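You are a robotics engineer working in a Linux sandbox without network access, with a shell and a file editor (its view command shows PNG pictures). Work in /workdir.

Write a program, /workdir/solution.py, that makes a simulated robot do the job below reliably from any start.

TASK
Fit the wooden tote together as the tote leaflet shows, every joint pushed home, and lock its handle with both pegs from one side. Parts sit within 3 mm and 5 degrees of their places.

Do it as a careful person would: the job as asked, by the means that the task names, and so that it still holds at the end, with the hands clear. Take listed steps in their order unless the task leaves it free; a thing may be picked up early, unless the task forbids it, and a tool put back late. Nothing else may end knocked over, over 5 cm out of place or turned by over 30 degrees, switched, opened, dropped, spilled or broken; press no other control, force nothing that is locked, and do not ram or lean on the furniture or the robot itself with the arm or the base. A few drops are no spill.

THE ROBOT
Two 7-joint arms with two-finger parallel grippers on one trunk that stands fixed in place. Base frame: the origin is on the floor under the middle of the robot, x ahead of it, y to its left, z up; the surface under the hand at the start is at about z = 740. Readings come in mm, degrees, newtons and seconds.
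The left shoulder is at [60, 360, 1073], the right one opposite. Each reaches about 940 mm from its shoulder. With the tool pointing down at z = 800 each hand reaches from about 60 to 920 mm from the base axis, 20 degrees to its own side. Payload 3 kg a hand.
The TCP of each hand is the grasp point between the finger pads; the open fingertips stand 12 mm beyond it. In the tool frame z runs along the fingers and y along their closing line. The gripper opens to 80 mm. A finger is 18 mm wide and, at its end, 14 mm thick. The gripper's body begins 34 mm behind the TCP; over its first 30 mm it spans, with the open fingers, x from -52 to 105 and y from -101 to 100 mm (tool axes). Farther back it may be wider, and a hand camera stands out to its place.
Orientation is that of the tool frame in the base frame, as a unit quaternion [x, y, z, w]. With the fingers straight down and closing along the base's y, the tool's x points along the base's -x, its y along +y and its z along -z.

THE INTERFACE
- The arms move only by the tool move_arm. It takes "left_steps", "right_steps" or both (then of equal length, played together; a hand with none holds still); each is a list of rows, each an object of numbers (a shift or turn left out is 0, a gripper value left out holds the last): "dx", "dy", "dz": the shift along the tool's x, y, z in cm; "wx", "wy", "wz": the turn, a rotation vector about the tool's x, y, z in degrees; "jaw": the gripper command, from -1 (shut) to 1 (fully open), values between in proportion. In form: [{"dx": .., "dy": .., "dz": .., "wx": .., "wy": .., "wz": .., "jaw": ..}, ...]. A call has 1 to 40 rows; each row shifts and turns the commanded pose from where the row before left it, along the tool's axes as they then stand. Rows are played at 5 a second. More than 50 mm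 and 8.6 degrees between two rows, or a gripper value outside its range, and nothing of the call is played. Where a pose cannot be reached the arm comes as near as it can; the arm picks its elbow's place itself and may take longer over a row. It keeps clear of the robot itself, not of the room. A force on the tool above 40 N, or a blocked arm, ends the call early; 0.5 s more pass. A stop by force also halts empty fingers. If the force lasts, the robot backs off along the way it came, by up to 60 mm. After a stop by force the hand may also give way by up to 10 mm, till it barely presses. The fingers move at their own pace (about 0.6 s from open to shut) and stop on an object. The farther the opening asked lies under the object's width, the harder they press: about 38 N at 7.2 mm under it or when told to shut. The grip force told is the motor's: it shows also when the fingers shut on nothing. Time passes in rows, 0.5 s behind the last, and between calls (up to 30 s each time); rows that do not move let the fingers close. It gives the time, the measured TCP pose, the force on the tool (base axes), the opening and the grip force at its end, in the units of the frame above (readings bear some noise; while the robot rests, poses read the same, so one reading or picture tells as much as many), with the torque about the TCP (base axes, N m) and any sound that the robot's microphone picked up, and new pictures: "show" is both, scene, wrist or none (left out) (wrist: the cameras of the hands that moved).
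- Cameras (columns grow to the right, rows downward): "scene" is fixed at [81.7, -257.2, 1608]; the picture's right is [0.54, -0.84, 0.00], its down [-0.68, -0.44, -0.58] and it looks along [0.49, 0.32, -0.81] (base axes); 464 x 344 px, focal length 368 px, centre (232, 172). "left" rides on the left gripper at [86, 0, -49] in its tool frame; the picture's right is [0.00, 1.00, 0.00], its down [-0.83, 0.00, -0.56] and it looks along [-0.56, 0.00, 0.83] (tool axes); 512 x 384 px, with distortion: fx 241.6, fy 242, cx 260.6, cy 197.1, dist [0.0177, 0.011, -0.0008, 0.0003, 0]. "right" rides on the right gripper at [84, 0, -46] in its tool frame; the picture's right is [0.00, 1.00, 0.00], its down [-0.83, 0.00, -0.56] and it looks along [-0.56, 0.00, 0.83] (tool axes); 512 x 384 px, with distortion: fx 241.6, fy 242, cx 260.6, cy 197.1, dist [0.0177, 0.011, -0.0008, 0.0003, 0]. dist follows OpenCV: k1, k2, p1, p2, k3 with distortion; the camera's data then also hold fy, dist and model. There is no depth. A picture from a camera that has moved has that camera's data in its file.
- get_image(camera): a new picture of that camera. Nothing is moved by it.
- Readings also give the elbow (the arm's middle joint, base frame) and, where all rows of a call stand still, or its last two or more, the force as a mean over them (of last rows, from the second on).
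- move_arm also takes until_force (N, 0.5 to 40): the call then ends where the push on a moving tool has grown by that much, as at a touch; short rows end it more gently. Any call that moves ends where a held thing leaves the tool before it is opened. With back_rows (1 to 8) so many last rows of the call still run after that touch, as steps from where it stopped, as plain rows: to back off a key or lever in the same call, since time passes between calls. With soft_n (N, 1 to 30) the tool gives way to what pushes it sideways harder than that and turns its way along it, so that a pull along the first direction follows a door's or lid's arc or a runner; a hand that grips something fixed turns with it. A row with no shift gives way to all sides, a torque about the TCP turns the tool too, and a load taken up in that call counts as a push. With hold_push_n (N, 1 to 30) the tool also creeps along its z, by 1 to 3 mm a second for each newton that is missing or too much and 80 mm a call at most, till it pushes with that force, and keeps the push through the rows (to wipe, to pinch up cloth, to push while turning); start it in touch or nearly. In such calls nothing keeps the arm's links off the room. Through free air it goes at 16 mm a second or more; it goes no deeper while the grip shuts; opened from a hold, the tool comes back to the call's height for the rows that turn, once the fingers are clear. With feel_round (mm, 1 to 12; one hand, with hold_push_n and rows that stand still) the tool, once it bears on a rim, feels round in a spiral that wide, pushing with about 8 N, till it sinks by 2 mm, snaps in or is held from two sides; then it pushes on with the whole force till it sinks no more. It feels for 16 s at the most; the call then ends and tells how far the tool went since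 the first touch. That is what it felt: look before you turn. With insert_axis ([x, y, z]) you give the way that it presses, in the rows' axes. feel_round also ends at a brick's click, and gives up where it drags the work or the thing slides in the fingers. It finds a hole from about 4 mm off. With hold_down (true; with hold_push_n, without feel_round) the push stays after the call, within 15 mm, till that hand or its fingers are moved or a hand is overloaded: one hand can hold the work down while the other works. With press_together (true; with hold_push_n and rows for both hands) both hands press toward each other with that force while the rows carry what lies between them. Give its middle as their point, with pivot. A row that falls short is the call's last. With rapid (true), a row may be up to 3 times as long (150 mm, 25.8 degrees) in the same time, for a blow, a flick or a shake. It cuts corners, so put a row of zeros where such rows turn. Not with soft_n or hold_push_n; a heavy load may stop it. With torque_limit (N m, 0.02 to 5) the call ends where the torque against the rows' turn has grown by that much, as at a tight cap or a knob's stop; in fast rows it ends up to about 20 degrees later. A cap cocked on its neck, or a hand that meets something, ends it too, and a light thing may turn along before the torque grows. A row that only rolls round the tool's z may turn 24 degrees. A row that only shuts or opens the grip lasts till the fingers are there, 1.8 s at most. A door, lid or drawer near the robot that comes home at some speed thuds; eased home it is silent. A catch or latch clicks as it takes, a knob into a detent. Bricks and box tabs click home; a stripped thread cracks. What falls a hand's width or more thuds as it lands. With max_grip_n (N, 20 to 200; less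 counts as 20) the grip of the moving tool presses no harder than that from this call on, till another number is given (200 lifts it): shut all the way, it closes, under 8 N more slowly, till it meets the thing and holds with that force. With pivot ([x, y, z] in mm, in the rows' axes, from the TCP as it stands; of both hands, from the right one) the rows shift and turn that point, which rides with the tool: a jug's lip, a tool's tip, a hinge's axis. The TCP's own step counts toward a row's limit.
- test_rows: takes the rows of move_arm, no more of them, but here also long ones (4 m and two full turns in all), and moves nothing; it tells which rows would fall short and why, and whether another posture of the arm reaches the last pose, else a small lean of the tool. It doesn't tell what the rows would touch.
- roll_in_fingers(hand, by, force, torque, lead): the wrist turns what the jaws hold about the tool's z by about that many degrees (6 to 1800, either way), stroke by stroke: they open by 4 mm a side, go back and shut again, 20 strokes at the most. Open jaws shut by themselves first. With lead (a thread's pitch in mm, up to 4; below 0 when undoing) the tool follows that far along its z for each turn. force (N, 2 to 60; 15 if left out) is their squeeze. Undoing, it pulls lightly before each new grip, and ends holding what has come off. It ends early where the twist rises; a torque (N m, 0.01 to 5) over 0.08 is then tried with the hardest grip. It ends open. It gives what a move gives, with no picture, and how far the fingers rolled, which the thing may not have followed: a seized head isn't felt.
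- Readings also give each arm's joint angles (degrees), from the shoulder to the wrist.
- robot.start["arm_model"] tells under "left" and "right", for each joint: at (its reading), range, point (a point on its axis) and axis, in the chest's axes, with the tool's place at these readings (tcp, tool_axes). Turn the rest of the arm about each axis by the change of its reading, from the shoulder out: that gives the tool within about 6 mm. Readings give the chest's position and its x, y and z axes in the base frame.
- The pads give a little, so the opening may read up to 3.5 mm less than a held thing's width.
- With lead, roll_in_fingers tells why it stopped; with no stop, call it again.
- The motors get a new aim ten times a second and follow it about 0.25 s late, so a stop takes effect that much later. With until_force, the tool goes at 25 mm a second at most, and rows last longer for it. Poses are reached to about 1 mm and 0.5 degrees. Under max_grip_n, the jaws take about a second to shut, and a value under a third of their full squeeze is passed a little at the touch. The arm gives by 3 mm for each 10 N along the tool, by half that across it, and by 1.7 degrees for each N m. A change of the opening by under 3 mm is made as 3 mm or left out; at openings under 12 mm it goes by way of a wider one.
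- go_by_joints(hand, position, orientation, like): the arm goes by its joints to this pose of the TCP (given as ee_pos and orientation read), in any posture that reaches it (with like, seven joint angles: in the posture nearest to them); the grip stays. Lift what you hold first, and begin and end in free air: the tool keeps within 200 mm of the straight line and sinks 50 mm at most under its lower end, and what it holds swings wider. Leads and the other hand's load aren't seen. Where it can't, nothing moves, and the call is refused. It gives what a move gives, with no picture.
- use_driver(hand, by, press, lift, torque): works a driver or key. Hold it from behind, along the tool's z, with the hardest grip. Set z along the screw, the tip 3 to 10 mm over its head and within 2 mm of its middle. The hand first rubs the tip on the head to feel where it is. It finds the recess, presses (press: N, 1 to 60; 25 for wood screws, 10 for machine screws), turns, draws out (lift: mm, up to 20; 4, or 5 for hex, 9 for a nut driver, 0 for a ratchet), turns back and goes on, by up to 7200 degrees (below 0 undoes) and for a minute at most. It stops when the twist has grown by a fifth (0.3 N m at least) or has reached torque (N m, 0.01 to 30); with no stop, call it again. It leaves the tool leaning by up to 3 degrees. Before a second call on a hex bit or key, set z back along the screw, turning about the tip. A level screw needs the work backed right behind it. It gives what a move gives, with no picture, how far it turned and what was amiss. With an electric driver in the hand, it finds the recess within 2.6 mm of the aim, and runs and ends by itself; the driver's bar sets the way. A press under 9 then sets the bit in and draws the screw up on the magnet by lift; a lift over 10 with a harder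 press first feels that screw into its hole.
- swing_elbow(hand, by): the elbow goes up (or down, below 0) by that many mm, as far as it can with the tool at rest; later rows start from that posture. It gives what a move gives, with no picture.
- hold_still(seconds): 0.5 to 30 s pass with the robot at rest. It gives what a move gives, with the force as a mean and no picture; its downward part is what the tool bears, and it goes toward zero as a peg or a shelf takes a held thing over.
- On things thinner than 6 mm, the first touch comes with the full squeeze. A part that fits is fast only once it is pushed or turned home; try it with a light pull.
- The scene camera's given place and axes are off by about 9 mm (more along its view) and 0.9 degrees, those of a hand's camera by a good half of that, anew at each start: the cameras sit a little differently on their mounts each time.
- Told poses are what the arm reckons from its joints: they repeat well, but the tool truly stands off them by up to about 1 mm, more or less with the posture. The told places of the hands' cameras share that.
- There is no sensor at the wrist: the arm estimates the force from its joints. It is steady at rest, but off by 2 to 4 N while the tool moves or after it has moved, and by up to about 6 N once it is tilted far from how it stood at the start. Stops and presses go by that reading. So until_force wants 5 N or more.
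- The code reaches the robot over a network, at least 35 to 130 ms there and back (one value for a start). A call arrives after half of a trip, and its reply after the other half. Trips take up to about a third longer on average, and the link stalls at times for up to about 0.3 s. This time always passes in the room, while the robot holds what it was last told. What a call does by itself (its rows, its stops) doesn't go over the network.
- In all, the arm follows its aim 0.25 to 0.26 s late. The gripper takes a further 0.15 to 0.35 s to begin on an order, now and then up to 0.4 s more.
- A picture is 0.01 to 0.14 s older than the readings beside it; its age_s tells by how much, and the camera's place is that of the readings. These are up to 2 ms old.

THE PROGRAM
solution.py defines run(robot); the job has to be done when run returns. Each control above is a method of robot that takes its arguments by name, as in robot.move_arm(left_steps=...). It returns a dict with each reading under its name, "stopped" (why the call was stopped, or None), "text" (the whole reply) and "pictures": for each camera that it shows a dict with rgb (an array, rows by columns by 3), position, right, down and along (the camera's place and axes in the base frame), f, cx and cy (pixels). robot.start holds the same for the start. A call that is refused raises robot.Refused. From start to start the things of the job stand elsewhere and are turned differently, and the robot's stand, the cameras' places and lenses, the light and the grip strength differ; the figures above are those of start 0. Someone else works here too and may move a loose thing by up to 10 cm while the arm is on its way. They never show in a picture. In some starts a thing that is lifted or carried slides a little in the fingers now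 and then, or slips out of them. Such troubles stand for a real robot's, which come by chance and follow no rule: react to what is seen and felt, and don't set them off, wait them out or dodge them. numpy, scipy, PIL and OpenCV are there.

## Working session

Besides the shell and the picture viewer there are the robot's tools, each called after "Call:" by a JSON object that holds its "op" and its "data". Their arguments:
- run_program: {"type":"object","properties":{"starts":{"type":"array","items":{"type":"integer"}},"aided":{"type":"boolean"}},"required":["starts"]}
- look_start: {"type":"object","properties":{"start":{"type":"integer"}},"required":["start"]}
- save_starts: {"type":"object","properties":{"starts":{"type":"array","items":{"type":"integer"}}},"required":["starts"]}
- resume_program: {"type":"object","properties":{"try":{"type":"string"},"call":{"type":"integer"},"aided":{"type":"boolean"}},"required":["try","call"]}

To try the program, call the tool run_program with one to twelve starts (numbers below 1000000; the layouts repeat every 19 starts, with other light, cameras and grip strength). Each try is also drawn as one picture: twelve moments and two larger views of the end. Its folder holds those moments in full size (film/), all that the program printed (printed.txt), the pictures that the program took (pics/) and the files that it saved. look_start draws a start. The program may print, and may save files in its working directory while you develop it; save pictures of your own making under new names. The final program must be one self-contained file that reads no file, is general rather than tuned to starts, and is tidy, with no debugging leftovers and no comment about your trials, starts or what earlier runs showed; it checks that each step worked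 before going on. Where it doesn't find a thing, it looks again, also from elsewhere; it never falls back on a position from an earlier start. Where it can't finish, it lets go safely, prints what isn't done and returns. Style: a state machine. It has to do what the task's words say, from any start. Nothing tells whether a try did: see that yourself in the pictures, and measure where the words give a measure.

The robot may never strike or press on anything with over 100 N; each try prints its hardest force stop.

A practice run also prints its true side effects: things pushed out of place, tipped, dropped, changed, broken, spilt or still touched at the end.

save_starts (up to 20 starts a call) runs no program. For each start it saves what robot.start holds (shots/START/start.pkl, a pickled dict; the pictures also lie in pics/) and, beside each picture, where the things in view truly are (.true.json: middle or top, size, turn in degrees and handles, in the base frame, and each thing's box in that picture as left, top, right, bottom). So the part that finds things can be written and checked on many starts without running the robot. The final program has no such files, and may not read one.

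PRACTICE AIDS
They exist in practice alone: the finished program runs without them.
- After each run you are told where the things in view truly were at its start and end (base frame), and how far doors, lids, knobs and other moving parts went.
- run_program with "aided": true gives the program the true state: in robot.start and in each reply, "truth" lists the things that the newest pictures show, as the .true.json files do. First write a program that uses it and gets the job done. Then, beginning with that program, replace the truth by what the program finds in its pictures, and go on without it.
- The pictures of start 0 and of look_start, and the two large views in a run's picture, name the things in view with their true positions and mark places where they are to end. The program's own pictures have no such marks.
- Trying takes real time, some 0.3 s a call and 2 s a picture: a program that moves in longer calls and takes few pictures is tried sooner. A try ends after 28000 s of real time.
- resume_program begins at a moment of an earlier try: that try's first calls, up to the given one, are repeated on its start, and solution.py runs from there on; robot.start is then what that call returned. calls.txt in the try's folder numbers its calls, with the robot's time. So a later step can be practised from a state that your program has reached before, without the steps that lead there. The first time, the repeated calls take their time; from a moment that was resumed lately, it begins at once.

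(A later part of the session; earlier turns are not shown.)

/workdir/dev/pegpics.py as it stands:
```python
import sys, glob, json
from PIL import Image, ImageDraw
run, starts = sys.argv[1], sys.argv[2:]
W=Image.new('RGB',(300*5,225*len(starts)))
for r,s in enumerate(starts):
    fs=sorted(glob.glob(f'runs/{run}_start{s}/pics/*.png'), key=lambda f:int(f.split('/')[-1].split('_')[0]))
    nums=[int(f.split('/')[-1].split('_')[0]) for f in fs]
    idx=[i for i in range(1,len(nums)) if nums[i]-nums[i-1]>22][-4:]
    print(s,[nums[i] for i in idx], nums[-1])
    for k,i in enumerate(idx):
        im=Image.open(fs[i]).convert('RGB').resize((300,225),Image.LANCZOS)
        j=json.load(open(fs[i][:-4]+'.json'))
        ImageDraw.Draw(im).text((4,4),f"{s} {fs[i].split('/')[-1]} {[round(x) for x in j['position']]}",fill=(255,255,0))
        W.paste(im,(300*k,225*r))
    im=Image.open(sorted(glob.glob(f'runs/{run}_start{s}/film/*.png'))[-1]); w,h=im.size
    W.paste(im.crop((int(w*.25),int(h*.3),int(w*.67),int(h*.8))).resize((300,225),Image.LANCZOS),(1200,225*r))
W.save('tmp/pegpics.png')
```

Call:
{"op": "run_program", "data": {"starts": [172,173,174,175,176,177,178,179,180,181,182,183]}}

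```text
start 172: the program ran to its end; ended at 726 s after 484 calls; force stops 0; side effects: none; picture: runs/070_start172/film.png
truly, at the start (base frame, mm): tote floor middle [518.0, 208.0, 749.0], turned 64.0 degrees; tote end middle [528.0, 658.0, 819.0], turned 6.0 degrees; tote side middle [645.0, -42.0, 788.0], turned -88.0 degrees; tote divider middle [538.0, 554.0, 788.0], turned 6.0 degrees; locking peg middle [478.0, 4.0, 760.0], turned 88.0 degrees; tote end middle [533.0, 606.0, 819.0], turned 6.0 degrees; tote side middle [697.0, -40.0, 788.0], turned -88.0 degrees; tote divider middle [543.0, 504.0, 788.0], turned 6.0 degrees; locking peg middle [476.0, -45.0, 760.0], turned 88.0 degrees; tote lid middle [749.0, 299.0, 756.0], turned -45.0 degrees; tote handle middle [800.0, -78.0, 755.0], turned 84.0 degrees; round spacer middle [632.0, -285.0, 750.0], turned 90.0 degrees; round spacer middle [702.0, -285.0, 750.0], turned 90.0 degrees; wing nut middle [559.0, -280.0, 752.0], turned 110.0 degrees; round spacer middle [632.0, -355.0, 750.0], turned 90.0 degrees; round spacer middle [702.0, -355.0, 750.0], turned 90.0 degrees
truly, at the end (base frame, mm): tote floor middle [519.0, 208.0, 749.0], turned 64.0 degrees; tote end middle [563.0, 299.0, 817.0], turned 154.0 degrees; tote side middle [474.0, 230.0, 786.0], turned -116.0 degrees; tote divider middle [536.0, 242.0, 786.0], turned -26.0 degrees; locking peg middle [558.0, 302.0, 877.0], turned 65.0 degrees; tote end middle [477.0, 118.0, 817.0], turned 154.0 degrees; tote side middle [565.0, 187.0, 786.0], turned -116.0 degrees; tote divider middle [503.0, 174.0, 786.0], turned -26.0 degrees; locking peg middle [471.0, 121.0, 878.0], turned 64.0 degrees; tote lid middle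 [519.0, 209.0, 824.0], turned 64.0 degrees; tote handle middle [520.0, 209.0, 878.0], turned 65.0 degrees

start 173: the program ran to its end; ended at 721 s after 494 calls; force stops 0; side effects: none; picture: runs/070_start173/film.png
truly, at the start (base frame, mm): tote floor middle [440.0, 216.0, 749.0], turned 27.0 degrees; tote end middle [607.0, 651.0, 819.0], turned -21.0 degrees; tote side middle [644.0, -5.0, 788.0], turned -88.0 degrees; tote divider middle [570.0, 554.0, 788.0], turned -21.0 degrees; locking peg middle [496.0, 10.0, 760.0], turned 74.0 degrees; tote end middle [589.0, 603.0, 819.0], turned -21.0 degrees; tote side middle [696.0, -4.0, 788.0], turned -88.0 degrees; tote divider middle [552.0, 508.0, 788.0], turned -21.0 degrees; locking peg middle [482.0, -37.0, 760.0], turned 74.0 degrees; tote lid middle [736.0, 364.0, 756.0], turned -28.0 degrees; tote handle middle [761.0, 24.0, 755.0], turned -93.0 degrees; wing nut middle [559.0, -280.0, 752.0], turned 110.0 degrees; round spacer middle [632.0, -285.0, 750.0], turned 90.0 degrees; peg rest middle [492.0, -15.0, 750.0], turned -106.0 degrees; wing nut middle [559.0, -355.0, 752.0], turned 110.0 degrees; short board stand middle [670.0, -4.0, 758.0], turned 2.0 degrees
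truly, at the end (base frame, mm): tote floor middle [440.0, 215.0, 749.0], turned 27.0 degrees; tote end middle [351.0, 170.0, 817.0], turned 117.0 degrees; tote side middle [463.0, 171.0, 786.0], turned 27.0 degrees; tote divider middle [407.0, 199.0, 786.0], turned -63.0 degrees; locking peg middle [349.0, 176.0, 877.0], turned 27.0 degrees; tote end middle [530.0, 261.0, 817.0], turned -63.0 degrees; tote side middle [418.0, 260.0, 786.0], turned -153.0 degrees; tote divider middle [474.0, 233.0, 786.0], turned -63.0 degrees; locking peg middle [527.0, 267.0, 878.0], turned 27.0 degrees; tote lid middle [441.0, 216.0, 824.0], turned 27.0 degrees; tote handle middle [441.0, 216.0, 878.0], turned 27.0 degrees

start 174: the program ran to its end; ended at 755 s after 505 calls; force stops 0; side effects: none; picture: runs/070_start174/film.png
truly, at the start (base frame, mm): tote floor middle [594.0, 193.0, 749.0], turned -85.0 degrees; tote end middle [655.0, 546.0, 819.0], turned 11.0 degrees; tote side middle [658.0, -154.0, 788.0], turned -91.0 degrees; tote divider middle [674.0, 444.0, 788.0], turned 11.0 degrees; locking peg middle [579.0, -81.0, 760.0], turned 53.0 degrees; tote end middle [665.0, 495.0, 819.0], turned 11.0 degrees; tote side middle [710.0, -155.0, 788.0], turned -91.0 degrees; tote divider middle [683.0, 394.0, 788.0], turned 11.0 degrees; locking peg middle [550.0, -120.0, 760.0], turned 53.0 degrees; tote lid middle [744.0, 260.0, 756.0], turned -3.0 degrees; tote handle middle [793.0, -31.0, 755.0], turned -92.0 degrees; round spacer middle [632.0, -385.0, 750.0], turned 90.0 degrees; wing nut middle [559.0, -380.0, 752.0], turned 110.0 degrees; round spacer middle [702.0, -385.0, 750.0], turned 90.0 degrees; round spacer middle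 [632.0, -455.0, 750.0], turned 90.0 degrees; wing nut middle [559.0, -455.0, 752.0], turned 110.0 degrees
truly, at the end (base frame, mm): tote floor middle [597.0, 194.0, 749.0], turned -86.0 degrees; tote end middle [605.0, 94.0, 817.0], turned -176.0 degrees; tote side middle [647.0, 197.0, 786.0], turned -86.0 degrees; tote divider middle [594.0, 232.0, 786.0], turned 4.0 degrees; locking peg middle [598.0, 94.0, 878.0], turned 94.0 degrees; tote end middle [590.0, 294.0, 817.0], turned -176.0 degrees; tote side middle [547.0, 190.0, 786.0], turned -86.0 degrees; tote divider middle [600.0, 156.0, 786.0], turned 4.0 degrees; locking peg middle [584.0, 293.0, 877.0], turned 94.0 degrees; tote lid middle [597.0, 194.0, 824.0], turned 94.0 degrees; tote handle middle [597.0, 195.0, 878.0], turned -86.0 degrees; wing nut middle [559.0, -455.0, 752.0], turned 110.0 degrees; wing nut middle [559.0, -380.0, 752.0], turned 110.0 degrees

start 175: the program ran to its end; ended at 794 s after 549 calls; force stops 0; side effects: none; picture: runs/070_start175/film.png
truly, at the start (base frame, mm): tote floor middle [561.0, 33.0, 749.0], turned -47.0 degrees; tote end middle [586.0, 491.0, 819.0], turned 0.0 degrees; tote side middle [650.0, -221.0, 788.0], turned -91.0 degrees; tote divider middle [586.0, 387.0, 788.0], turned 0.0 degrees; locking peg middle [555.0, -185.0, 760.0], turned 79.0 degrees; tote end middle [586.0, 439.0, 819.0], turned 0.0 degrees; tote side middle [702.0, -222.0, 788.0], turned -91.0 degrees; tote divider middle [585.0, 337.0, 788.0], turned 0.0 degrees; locking peg middle [546.0, -233.0, 760.0], turned 79.0 degrees; tote lid middle [742.0, 276.0, 756.0], turned -13.0 degrees; tote handle middle [798.0, -22.0, 755.0], turned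 -88.0 degrees; wing nut middle [559.0, -430.0, 752.0], turned 110.0 degrees; round spacer middle [632.0, -435.0, 750.0], turned 90.0 degrees; wing nut middle [559.0, -505.0, 752.0], turned 110.0 degrees; round spacer middle [632.0, -505.0, 750.0], turned 90.0 degrees; round spacer middle [702.0, -435.0, 750.0], turned 90.0 degrees
truly, at the end (base frame, mm): tote floor middle [564.0, 34.0, 749.0], turned -47.0 degrees; tote end middle [632.0, -39.0, 817.0], turned -137.0 degrees; tote side middle [527.0, 0.0, 786.0], turned -47.0 degrees; tote divider middle [538.0, 62.0, 786.0], turned 43.0 degrees; locking peg middle [628.0, -43.0, 877.0], turned 133.0 degrees; tote end middle [496.0, 107.0, 817.0], turned 43.0 degrees; tote side middle [601.0, 68.0, 786.0], turned 133.0 degrees; tote divider middle [589.0, 6.0, 786.0], turned 43.0 degrees; locking peg middle [491.0, 103.0, 877.0], turned 132.0 degrees; tote lid middle [564.0, 33.0, 824.0], turned 133.0 degrees; tote handle middle [564.0, 34.0, 878.0], turned -47.0 degrees; wing nut middle [559.0, -430.0, 752.0], turned 110.0 degrees
Trouble: the end slipped out of the fingers.

start 176: the program ran to its end; ended at 737 s after 516 calls; force stops 0; side effects: none; picture: runs/070_start176/film.png
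truly, at the start (base frame, mm): tote floor middle [585.0, 162.0, 749.0], turned 29.0 degrees; tote end middle [672.0, 570.0, 819.0], turned -21.0 degrees; tote side middle [708.0, -29.0, 788.0], turned -84.0 degrees; tote divider middle [634.0, 473.0, 788.0], turned -21.0 degrees; locking peg middle [621.0, -109.0, 760.0], turned 65.0 degrees; tote end middle [653.0, 521.0, 819.0], turned -21.0 degrees; tote side middle [760.0, -24.0, 788.0], turned -84.0 degrees; tote divider middle [616.0, 426.0, 788.0], turned -21.0 degrees; locking peg middle [600.0, -153.0, 760.0], turned 65.0 degrees; tote lid middle [810.0, 394.0, 756.0], turned 179.0 degrees; tote handle middle [851.0, -106.0, 755.0], turned 86.0 degrees; peg rest middle [613.0, -133.0, 750.0], turned -115.0 degrees; round spacer middle [682.0, -385.0, 750.0], turned 90.0 degrees; wing nut middle [609.0, -380.0, 752.0], turned 110.0 degrees; round spacer middle [752.0, -385.0, 750.0], turned 90.0 degrees; short board stand middle [734.0, -26.0, 758.0], turned 6.0 degrees
truly, at the end (base frame, mm): tote floor middle [587.0, 160.0, 749.0], turned 29.0 degrees; tote end middle [674.0, 209.0, 817.0], turned 119.0 degrees; tote side middle [612.0, 116.0, 786.0], turned 29.0 degrees; tote divider middle [620.0, 178.0, 786.0], turned -61.0 degrees; locking peg middle [497.0, 116.0, 877.0], turned 30.0 degrees; tote end middle [500.0, 110.0, 817.0], turned 119.0 degrees; tote side middle [563.0, 203.0, 786.0], turned -151.0 degrees; tote divider middle [554.0, 141.0, 786.0], turned -61.0 degrees; locking peg middle [672.0, 214.0, 877.0], turned 29.0 degrees; tote lid middle [588.0, 160.0, 824.0], turned 30.0 degrees; tote handle middle [588.0, 160.0, 878.0], turned 29.0 degrees

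start 177: the program ran to its end; ended at 721 s after 492 calls; force stops 0; side effects: none; picture: runs/070_start177/film.png
truly, at the start (base frame, mm): tote floor middle [584.0, 42.0, 749.0], turned 123.0 degrees; tote end middle [582.0, 455.0, 819.0], turned 0.0 degrees; tote side middle [668.0, -197.0, 788.0], turned -86.0 degrees; tote divider middle [582.0, 351.0, 788.0], turned 0.0 degrees; locking peg middle [498.0, -183.0, 760.0], turned 103.0 degrees; tote end middle [582.0, 403.0, 819.0], turned 0.0 degrees; tote side middle [720.0, -194.0, 788.0], turned -86.0 degrees; tote divider middle [583.0, 301.0, 788.0], turned 0.0 degrees; locking peg middle [510.0, -231.0, 760.0], turned 103.0 degrees; tote lid middle [779.0, 177.0, 756.0], turned 2.0 degrees; tote handle middle [790.0, -91.0, 755.0], turned -91.0 degrees; wing nut middle [559.0, -430.0, 752.0], turned 110.0 degrees; round spacer middle [632.0, -435.0, 750.0], turned 90.0 degrees; peg rest middle [507.0, -207.0, 750.0], turned -77.0 degrees; short board stand middle [694.0, -196.0, 758.0], turned 4.0 degrees; round spacer middle [702.0, -435.0, 750.0], turned 90.0 degrees
truly, at the end (base frame, mm): tote floor middle [586.0, 42.0, 749.0], turned 124.0 degrees; tote end middle [642.0, -41.0, 817.0], turned -146.0 degrees; tote side middle [545.0, 15.0, 786.0], turned 124.0 degrees; tote divider middle [607.0, 11.0, 786.0], turned 34.0 degrees; locking peg middle [637.0, -44.0, 878.0], turned 124.0 degrees; tote end middle [531.0, 126.0, 817.0], turned -146.0 degrees; tote side middle [628.0, 70.0, 786.0], turned 124.0 degrees; tote divider middle [565.0, 74.0, 786.0], turned 34.0 degrees; locking peg middle [526.0, 123.0, 877.0], turned 124.0 degrees; tote lid middle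 [586.0, 42.0, 824.0], turned -56.0 degrees; tote handle middle [586.0, 43.0, 878.0], turned 124.0 degrees; wing nut middle [559.0, -430.0, 752.0], turned 110.0 degrees

start 178: the program ran to its end; ended at 698 s after 493 calls; force stops 0; side effects: none; picture: runs/070_start178/film.png
truly, at the start (base frame, mm): tote floor middle [499.0, 98.0, 749.0], turned -66.0 degrees; tote end middle [600.0, 444.0, 819.0], turned -33.0 degrees; tote side middle [655.0, -191.0, 788.0], turned -83.0 degrees; tote divider middle [544.0, 356.0, 788.0], turned -33.0 degrees; locking peg middle [467.0, -143.0, 760.0], turned 81.0 degrees; tote end middle [572.0, 400.0, 819.0], turned -33.0 degrees; tote side middle [707.0, -185.0, 788.0], turned -83.0 degrees; tote divider middle [517.0, 314.0, 788.0], turned -33.0 degrees; locking peg middle [460.0, -191.0, 760.0], turned 81.0 degrees; tote lid middle [745.0, 122.0, 756.0], turned 60.0 degrees; tote handle middle [789.0, -90.0, 755.0], turned -90.0 degrees; peg rest middle [466.0, -167.0, 750.0], turned -99.0 degrees; wing nut middle [559.0, -480.0, 752.0], turned 110.0 degrees; round spacer middle [632.0, -485.0, 750.0], turned 90.0 degrees; short board stand middle [681.0, -188.0, 758.0], turned 7.0 degrees; long board stand middle [558.0, 379.0, 758.0], turned -123.0 degrees
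truly, at the end (base frame, mm): tote floor middle [502.0, 100.0, 749.0], turned -66.0 degrees; tote end middle [543.0, 8.0, 817.0], turned 24.0 degrees; tote side middle [456.0, 80.0, 786.0], turned -66.0 degrees; tote divider middle [487.0, 135.0, 786.0], turned 24.0 degrees; locking peg middle [537.0, 6.0, 877.0], turned 114.0 degrees; tote end middle [462.0, 192.0, 817.0], turned -156.0 degrees; tote side middle [548.0, 120.0, 786.0], turned 114.0 degrees; tote divider middle [517.0, 65.0, 786.0], turned 24.0 degrees; locking peg middle [457.0, 189.0, 877.0], turned 114.0 degrees; tote lid middle [503.0, 100.0, 824.0], turned 114.0 degrees; tote handle middle [502.0, 101.0, 878.0], turned -66.0 degrees

start 179: the program ran to its end; ended at 766 s after 516 calls; force stops 0; side effects: none; picture: runs/070_start179/film.png
truly, at the start (base frame, mm): tote floor middle [600.0, 164.0, 749.0], turned 47.0 degrees; tote end middle [646.0, 514.0, 819.0], turned -19.0 degrees; tote side middle [696.0, -153.0, 788.0], turned -91.0 degrees; tote divider middle [612.0, 416.0, 788.0], turned -19.0 degrees; locking peg middle [519.0, -82.0, 760.0], turned 72.0 degrees; tote end middle [629.0, 465.0, 819.0], turned -19.0 degrees; tote side middle [748.0, -154.0, 788.0], turned -91.0 degrees; tote divider middle [595.0, 368.0, 788.0], turned -19.0 degrees; locking peg middle [504.0, -129.0, 760.0], turned 72.0 degrees; tote lid middle [805.0, 345.0, 756.0], turned -5.0 degrees; tote handle middle [818.0, -38.0, 755.0], turned -89.0 degrees; wing nut middle [609.0, -430.0, 752.0], turned 110.0 degrees; round spacer middle [682.0, -435.0, 750.0], turned 90.0 degrees; peg rest middle [514.0, -106.0, 750.0], turned -108.0 degrees; wing nut middle [609.0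, -505.0, 752.0], turned 110.0 degrees; short board stand middle [722.0, -154.0, 758.0], turned -1.0 degrees
truly, at the end (base frame, mm): tote floor middle [601.0, 164.0, 749.0], turned 46.0 degrees; tote end middle [670.0, 236.0, 817.0], turned 136.0 degrees; tote side middle [565.0, 199.0, 786.0], turned -134.0 degrees; tote divider middle [575.0, 136.0, 786.0], turned -44.0 degrees; locking peg middle [527.0, 95.0, 877.0], turned 46.0 degrees; tote end middle [532.0, 91.0, 817.0], turned -44.0 degrees; tote side middle [637.0, 130.0, 786.0], turned 46.0 degrees; tote divider middle [627.0, 192.0, 786.0], turned 136.0 degrees; locking peg middle [666.0, 240.0, 878.0], turned 46.0 degrees; tote lid middle [601.0, 164.0, 824.0], turned -134.0 degrees; tote handle middle [601.0, 163.0, 878.0], turned -134.0 degrees

start 180: the program ran to its end; ended at 832 s after 567 calls; force stops 0; side effects: none; picture: runs/070_start180/film.png
truly, at the start (base frame, mm): tote floor middle [495.0, 185.0, 749.0], turned -5.0 degrees; tote end middle [639.0, 511.0, 819.0], turned 5.0 degrees; tote side middle [641.0, -120.0, 788.0], turned -90.0 degrees; tote divider middle [647.0, 408.0, 788.0], turned 5.0 degrees; locking peg middle [515.0, -43.0, 760.0], turned 70.0 degrees; tote end middle [643.0, 460.0, 819.0], turned 5.0 degrees; tote side middle [693.0, -120.0, 788.0], turned -90.0 degrees; tote divider middle [652.0, 358.0, 788.0], turned 5.0 degrees; locking peg middle [498.0, -89.0, 760.0], turned 70.0 degrees; tote lid middle [757.0, 163.0, 756.0], turned -33.0 degrees; tote handle middle [784.0, -69.0, 755.0], turned 100.0 degrees; wing nut middle [559.0, -380.0, 752.0], turned 110.0 degrees; round spacer middle [632.0, -385.0, 750.0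], turned 90.0 degrees; round spacer middle [702.0, -385.0, 750.0], turned 90.0 degrees; wing nut middle [559.0, -455.0, 752.0], turned 110.0 degrees; round spacer middle [632.0, -455.0, 750.0], turned 90.0 degrees
truly, at the end (base frame, mm): tote floor middle [497.0, 185.0, 749.0], turned -5.0 degrees; tote end middle [597.0, 177.0, 817.0], turned 85.0 degrees; tote side middle [493.0, 135.0, 786.0], turned 175.0 degrees; tote divider middle [459.0, 188.0, 786.0], turned -95.0 degrees; locking peg middle [398.0, 188.0, 877.0], turned 175.0 degrees; tote end middle [398.0, 194.0, 817.0], turned -95.0 degrees; tote side middle [502.0, 235.0, 786.0], turned -5.0 degrees; tote divider middle [535.0, 182.0, 786.0], turned -95.0 degrees; locking peg middle [597.0, 170.0, 877.0], turned 175.0 degrees; tote lid middle [497.0, 186.0, 824.0], turned 175.0 degrees; tote handle middle [498.0, 185.0, 878.0], turned -5.0 degrees; wing nut middle [559.0, -455.0, 752.0], turned 110.0 degrees; wing nut middle [559.0, -380.0, 752.0], turned 110.0 degrees

start 181: the program ran to its end; ended at 715 s after 495 calls; force stops 0; side effects: none; picture: runs/070_start181/film.png
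truly, at the start (base frame, mm): tote floor middle [455.0, 157.0, 749.0], turned 11.0 degrees; tote end middle [587.0, 451.0, 819.0], turned -26.0 degrees; tote side middle [645.0, -102.0, 788.0], turned -90.0 degrees; tote divider middle [542.0, 358.0, 788.0], turned -26.0 degrees; locking peg middle [565.0, -55.0, 760.0], turned 68.0 degrees; tote end middle [565.0, 405.0, 819.0], turned -26.0 degrees; tote side middle [697.0, -102.0, 788.0], turned -90.0 degrees; tote divider middle [520.0, 313.0, 788.0], turned -26.0 degrees; locking peg middle [546.0, -101.0, 760.0], turned 68.0 degrees; tote lid middle [776.0, 340.0, 756.0], turned 10.0 degrees; tote handle middle [757.0, 54.0, 755.0], turned -93.0 degrees; peg rest middle [558.0, -79.0, 750.0], turned -112.0 degrees; wing nut middle [559.0, -330.0, 752.0], turned 110.0 degrees; long board stand middle [554.0, 382.0, 758.0], turned -116.0 degrees; round spacer middle [632.0, -335.0, 750.0], turned 90.0 degrees; short board stand middle [671.0, -102.0, 758.0], turned 0.0 degrees
truly, at the end (base frame, mm): tote floor middle [456.0, 154.0, 749.0], turned 13.0 degrees; tote end middle [359.0, 132.0, 817.0], turned -77.0 degrees; tote side middle [467.0, 105.0, 786.0], turned 13.0 degrees; tote divider middle [419.0, 145.0, 786.0], turned -77.0 degrees; locking peg middle [357.0, 138.0, 877.0], turned 13.0 degrees; tote end middle [554.0, 175.0, 817.0], turned -77.0 degrees; tote side middle [446.0, 202.0, 786.0], turned -167.0 degrees; tote divider middle [493.0, 162.0, 786.0], turned 103.0 degrees; locking peg middle [553.0, 181.0, 877.0], turned 13.0 degrees; tote lid middle [457.0, 153.0, 824.0], turned -168.0 degrees; tote handle middle [457.0, 153.0, 878.0], turned -167.0 degrees; wing nut middle [559.0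, -405.0, 752.0], turned 110.0 degrees

start 182: the program ran to its end; ended at 742 s after 522 calls; force stops 0; side effects: none; picture: runs/070_start182/film.png
truly, at the start (base frame, mm): tote floor middle [624.0, 83.0, 749.0], turned -89.0 degrees; tote end middle [609.0, 436.0, 819.0], turned 26.0 degrees; tote side middle [700.0, -224.0, 788.0], turned -112.0 degrees; tote divider middle [654.0, 343.0, 788.0], turned 26.0 degrees; locking peg middle [519.0, -197.0, 760.0], turned 97.0 degrees; tote end middle [631.0, 389.0, 819.0], turned 26.0 degrees; tote side middle [748.0, -243.0, 788.0], turned -112.0 degrees; tote divider middle [676.0, 298.0, 788.0], turned 26.0 degrees; locking peg middle [525.0, -246.0, 760.0], turned 97.0 degrees; tote lid middle [774.0, 142.0, 756.0], turned -17.0 degrees; tote handle middle [444.0, 66.0, 755.0], turned -70.0 degrees; peg rest middle [525.0, -221.0, 750.0], turned -83.0 degrees; wing nut middle [559.0, -480.0, 752.0], turned 110.0 degrees; round spacer middle [632.0, -485.0, 750.0], turned 90.0 degrees; wing nut middle [559.0, -555.0, 752.0], turned 110.0 degrees; tote leaflet middle [952.0, 74.0, 873.0], turned -90.0 degrees
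truly, at the end (base frame, mm): tote floor middle [628.0, 83.0, 749.0], turned -89.0 degrees; tote end middle [630.0, -17.0, 817.0], turned 1.0 degrees; tote side middle [678.0, 84.0, 786.0], turned -89.0 degrees; tote divider middle [627.0, 122.0, 786.0], turned 1.0 degrees; locking peg middle [624.0, -17.0, 878.0], turned 91.0 degrees; tote end middle [627.0, 184.0, 817.0], turned 1.0 degrees; tote side middle [578.0, 83.0, 786.0], turned -89.0 degrees; tote divider middle [628.0, 46.0, 786.0], turned -179.0 degrees; locking peg middle [621.0, 184.0, 877.0], turned 91.0 degrees; tote lid middle [628.0, 84.0, 824.0], turned 90.0 degrees; tote handle middle [628.0, 84.0, 878.0], turned -89.0 degrees

start 183: the program ran to its end; ended at 922 s after 602 calls; force stops 0; side effects: none; picture: runs/070_start183/film.png
truly, at the start (base frame, mm): tote floor middle [491.0, 181.0, 749.0], turned -59.0 degrees; tote end middle [605.0, 529.0, 819.0], turned -2.0 degrees; tote side middle [649.0, -110.0, 788.0], turned -87.0 degrees; tote divider middle [601.0, 425.0, 788.0], turned -2.0 degrees; locking peg middle [533.0, -162.0, 760.0], turned 83.0 degrees; tote end middle [603.0, 477.0, 819.0], turned -2.0 degrees; tote side middle [700.0, -107.0, 788.0], turned -87.0 degrees; tote divider middle [600.0, 375.0, 788.0], turned -2.0 degrees; locking peg middle [527.0, -211.0, 760.0], turned 83.0 degrees; tote lid middle [719.0, 165.0, 756.0], turned -64.0 degrees; tote handle middle [778.0, -58.0, 755.0], turned 90.0 degrees; peg rest middle [533.0, -187.0, 750.0], turned -97.0 degrees; wing nut middle [559.0, -380.0, 752.0], turned 110.0 degrees; round spacer middle [632.0, -385.0, 750.0], turned 90.0 degrees; wing nut middle [559.0, -455.0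, 752.0], turned 110.0 degrees; short board stand middle [674.0, -109.0, 758.0], turned 3.0 degrees
truly, at the end (base frame, mm): tote floor middle [491.0, 181.0, 749.0], turned -59.0 degrees; tote end middle [543.0, 95.0, 817.0], turned -149.0 degrees; tote side middle [448.0, 155.0, 786.0], turned -59.0 degrees; tote divider middle [471.0, 214.0, 786.0], turned 31.0 degrees; tote end middle [440.0, 267.0, 817.0], turned -149.0 degrees; tote side middle [534.0, 207.0, 786.0], turned -59.0 degrees; tote divider middle [511.0, 149.0, 786.0], turned 31.0 degrees; locking peg middle [445.0, 270.0, 877.0], turned -59.0 degrees; tote lid middle [491.0, 181.0, 824.0], turned -59.0 degrees; tote handle middle [491.0, 182.0, 878.0], turned 121.0 degrees; wing nut middle [559.0, -455.0, 752.0], turned 110.0 degrees; wing nut middle [559.0, -380.0, 752.0], turned 110.0 degrees
Trouble: the hand was stopped as it rose.
Trouble: the handle slipped out of the fingers.
```

```bash
cd /workdir && python dev/pegpics.py 070 183 && cat runs/070_start183/printed.txt | tail; ls runs/070_start183 runs/070_start183/film
```

```text
183 [575, 654] 654
Trouble: the hand was stopped as it rose.
Trouble: the handle slipped out of the fingers.
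runs/070_start183:
calls.txt
film
film.png
pics
printed.txt
solution.py

runs/070_start183/film:
00_0s.png
01_55s.png
02_89s.png
03_112s.png
04_160s.png
05_223s.png
06_311s.png
07_428s.png
08_594s.png
09_695s.png
10_814s.png
11_922s.png
```

View /workdir/runs/070_start183/film.png

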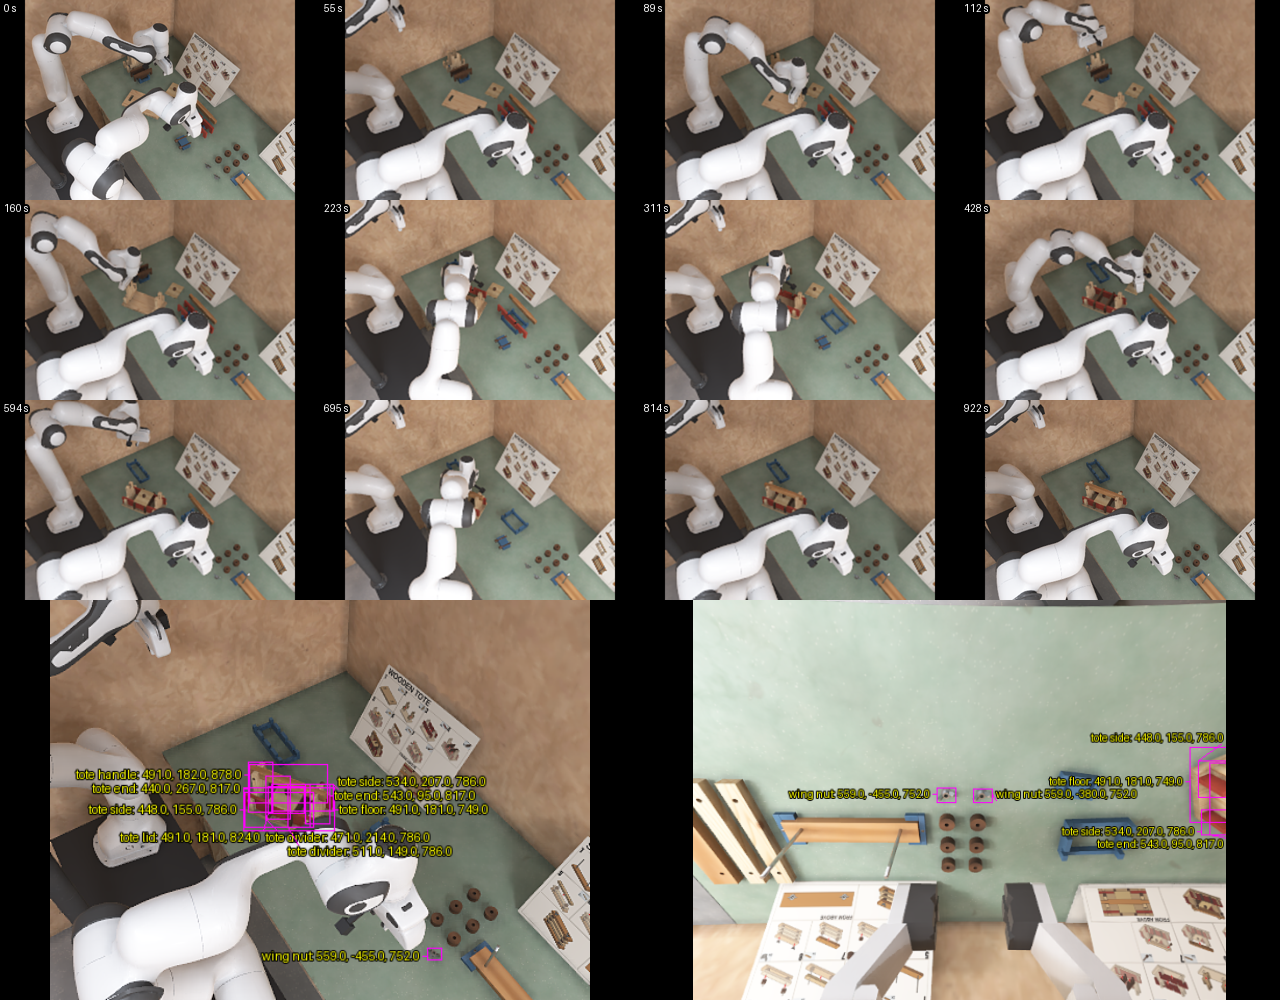

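View /workdir/tmp/pegpics.png

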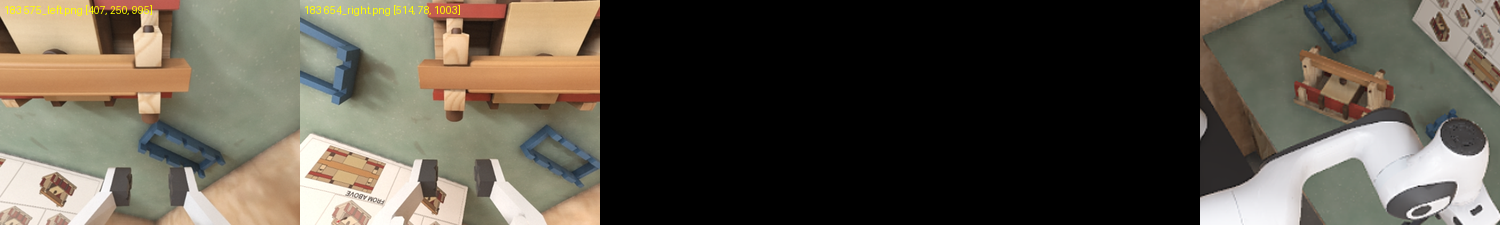

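```bash
cd /workdir && grep -n -i "stop\|left the\|slip\|thud" runs/070_start183/calls.txt | grep -v -i "until_force" | head -20; head -5 runs/070_start183/calls.txt; sed -n 1,140p src/50_job.py
```

```text
1 1.6 s go_by_joints
2 2.4 s move_arm
3 3.6 s go_by_joints
4 4.4 s move_arm
5 5.4 s move_arm
# ---------------------------------------------------------------- moving about

COMFORT = 10.0      # the cost up to which a move is easy enough
PARKED = {"left": shift(260, 400, 1340) @ DOWN, "right": shift(360, -420, 1150) @ DOWN}
PERCHES = sorted(itertools.product((0, 30, 60, 120, 180, 240, -50), (0, -35, 35), (0, 70)),     # inward, aside and up
                 key=lambda offset: np.abs(offset) @ (1, 2, 1))


class Mover:
    """Takes the hands from place to place over the table."""

    def __init__(self, robot):
        self.arms = [Arm(robot, hand) for hand in HANDS]
        self.room = Room([thing for group in kit() for thing in group])

    def other(self, arm):
        return self.arms[1 - self.arms.index(arm)]

    def outline(self, arm, tool):
        """Points on the hand and its load with the tool at that pose."""
        points = hand_shape(round(arm.gap)).points
        if arm.load:
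            points = np.vstack([points, apply(arm.load.pose, arm.load.shape.points)])
        return apply(tool, points)

    def swing_clear(self, arm, postures):
        """Whether a way by the joints through these postures passes over everything, clear of the room and the other arm."""
        other = self.other(arm)
        balls = other.chain.skeleton(other.joints)
        load = apply(other.load.place(), other.load.shape.grid) if other.load else balls
        for joints in np.vstack([postures, *[np.linspace(first, last, 16) for first, last in zip(postures, postures[1:])]]):
            points, own = self.outline(arm, arm.chain.forward(joints)[0]), arm.chain.skeleton(joints)
            if points[:, 2].min() < TALLEST or min(self.room.free(points), gap_between(own, balls), gap_between(own, load) + GIRTH) < 12:
                return False
        return True

    def perches(self, arm, tool, joints):
        """Poses about the given one where a swing can begin or end, with their joints; the nearest come first."""
        rise = max(0, TALLEST + 45 - self.outline(arm, tool)[:, 2].min())
        inward = unit((arm.chain.points[0] - tool[:3, 3]) * (1, 1, 0))
        for pull, aside, up in PERCHES:
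            wanted = shift(*(pull * inward + aside * np.cross(Z, inward) + (rise + up) * Z)) @ tool
            found = arm.chain.solve(wanted, joints, joints[2], roughly=True)
            pose = arm.chain.forward(found)[0]
            if found[3] > 45 and max(apart(pose, wanted)) < 30 and self.swing_clear(arm, [found]):
                yield pose, found

    def route(self, arm, target, joints):
        """A clear way to above the target: the perches at its ends, and its postures, if need be with a detour between them."""
        ends = [list(itertools.islice(self.perches(arm, *end), 7)) for end in ((arm.aim, arm.joints), (target, joints))]
        pairs = sorted(itertools.product(*map(enumerate, ends)), key=lambda pair: pair[0][0] + pair[1][0])
        for spread, (_, (start, first)), (_, (over, last)) in ((spread, *pair) for spread in range(0, 70, 3) for pair in pairs):
            detour = RANDOM.normal((first + last) / 2, spread).clip(*(arm.chain.limits + (10, -10)).T)
            postures = [first, detour, last] if spread else [first, last]
            if self.swing_clear(arm, postures) and (not spread or self.room.arm_room(arm, detour) > 20):
                return start, over, postures
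        raise Trouble("the arm found no way over")

    def swing(self, arm, target, joints, halvings=2):
        """Swing into a posture; a swing that the robot finds too wide is made in halves."""
        if arm.swing(target, joints):
            return
        if arm.stopped or not halvings:
            raise Trouble("the arm did not finish its swing")
        middle = (arm.joints + joints) / 2
        self.swing(arm, arm.chain.forward(middle)[0], middle, halvings - 1)
        self.swing(arm, target, joints, halvings - 1)

    def swing_over(self, arm, target, joints):
        """Lift the hand and swing it to above the target."""
        if joints is None:
            raise Trouble("that place is out of reach")
        start, over, (_, *detours, last) = self.route(arm, target, joints)
        log("    ROUTE", arm.hand, (start - arm.aim)[:3, 3].round(), (over - target)[:3, 3].round(), detours)
        if apart(start, arm.aim)[0] > 10 and not arm.path(by_the_top(arm.aim, start), 30):
            raise Trouble("the hand was stopped as it rose")
        for detour in detours:
            self.swing(arm, arm.chain.forward(detour)[0], detour)
        self.swing(arm, over, last)

    def come_down(self, arm, target):
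        if not arm.path(by_the_top(arm.aim, target), 30):
            raise Trouble("the hand was stopped as it came down")

    def close_in(self, arm, target):
        if not arm.line(target, 20):
            raise Trouble("the hand was stopped as it closed in")

    def travel(self, arm, target, joints):
        self.swing_over(arm, target, joints)
        self.come_down(arm, target)

    def go(self, arm, target):
        self.travel(arm, target, self.room.posture(arm, [target])[1])

    def park(self, arm):
        if not parked(arm):
            self.go(arm, PARKED[arm.hand])

    def glance(self, arm, tool):
        """A list of the picture from that pose; it is empty if the arm can't get there."""
        try:
            self.go(arm, tool)
        except Trouble:
            return []
        return [arm.look()]

    def scan(self, sights):
        """Pictures of the table from these sights."""
        views = []
        for arm in self.arms:
            self.park(self.other(arm))
            for target, *way in sights[arm.hand]:
                views += self.glance(arm, gaze(arm, (*target, TABLE), *way))
        return views

    def peek(self, target):
        """Close pictures of a place from up to three sides."""
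        sights, views = [], []
        for arm, bearing, slope in itertools.product(self.arms, range(0, 360, 30), (52, 72)):
            tool = gaze(arm, target, 270, bearing, slope)
            if not arm.load and tool[0, 3] > 330 and self.room.hand_room(tool, 80) >= AMPLE:
                sights.append((self.room.posture(arm, [tool])[0] + RANDOM.random(), arm, tool))
        sights = [sight for sight in sights if sight[0] < COMFORT]
        while sights and len(views) < 3:
            _, arm, tool = min(sights, key=lambda sight: sight[0] + 2 * (bool(views) and sight[1] is not views[-1].arm))
            self.park(self.other(arm))
            views += self.glance(arm, tool)
            sights = [sight for sight in sights if (sight[2] @ sight[1].mount)[:3, 2] @ (tool @ arm.mount)[:3, 2] < 0.8]
        return views


def parked(arm):
    return apart(arm.aim, PARKED[arm.hand])[0] < 20


def by_the_top(start, end):
    """A way between two poses that goes sideways at the height of the higher one."""
    low, high = sorted((start, end), key=lambda pose: pose[2, 3])
    corner = shift(z=high[2, 3] - low[2, 3]) @ low
```

```bash
cd /workdir && cat runs/066_start901234/printed.txt; sed -n 370,410p runs/066_start901234/calls.txt; cat dev/x_recover.py; ls runs/067_start901234 | head -30; grep -n "673\.\|67[0-9]\.[0-9] " runs/067_start901234/log.txt | head
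```

```text
Trouble: the end slipped out of the fingers.
Trouble: the lid slipped out of the fingers.
Trouble: the handle slipped out of the fingers.
Trouble: the arm found no way over.
Trouble: the arm found no way over.
Trouble: the arm found no way over.
Trouble: the arm found no way over.
Trouble: the arm found no way over.
Trouble: the arm found no way over.
Trouble: the arm found no way over.
Trouble: the arm found no way over.
Trouble: the arm found no way over.
Trouble: the arm found no way over.
Trouble: the arm found no way over.
Not fitted: handle, peg, peg.
370 583.5 s move_arm
371 584.9 s move_arm
372 586.5 s move_arm
373 588.2 s move_arm
374 589.2 s move_arm
375 590.7 s move_arm
376 593.2 s go_by_joints
377 594.0 s move_arm
378 596.1 s move_arm
379 599.5 s go_by_joints
380 600.6 s move_arm
381 602.0 s move_arm
382 603.1 s move_arm
383 604.6 s move_arm
384 605.7 s move_arm
385 608.1 s move_arm
386 610.3 s move_arm
387 611.7 s move_arm
388 612.8 s move_arm
389 613.8 s move_arm
390 615.9 s move_arm
391 617.1 s move_arm
392 620.4 s go_by_joints
393 621.2 s move_arm
394 623.9 s go_by_joints
395 624.8 s move_arm
396 625.8 s move_arm
397 627.4 s go_by_joints
398 628.3 s move_arm
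399 629.4 s move_arm
400 632.1 s go_by_joints
401 632.9 s move_arm
402 634.0 s move_arm
403 636.6 s go_by_joints
404 637.5 s move_arm
405 640.2 s go_by_joints
406 641.0 s move_arm
407 642.1 s move_arm
408 644.2 s go_by_joints
409 645.1 s move_arm
410 646.1 s move_arm
def experiment(J,st):
    for a in J.arms: a.aim=a.pose
    J.origin=J.part.pose
    J.run(J.recover)
calls.txt
film
film.png
log.txt
pics
printed.txt
snap.pkl
solution.py
views.pkl
262:== check t=672.6 real=669
265:== choose t=673.6 real=671
267:== fetch t=673.6 real=671
```

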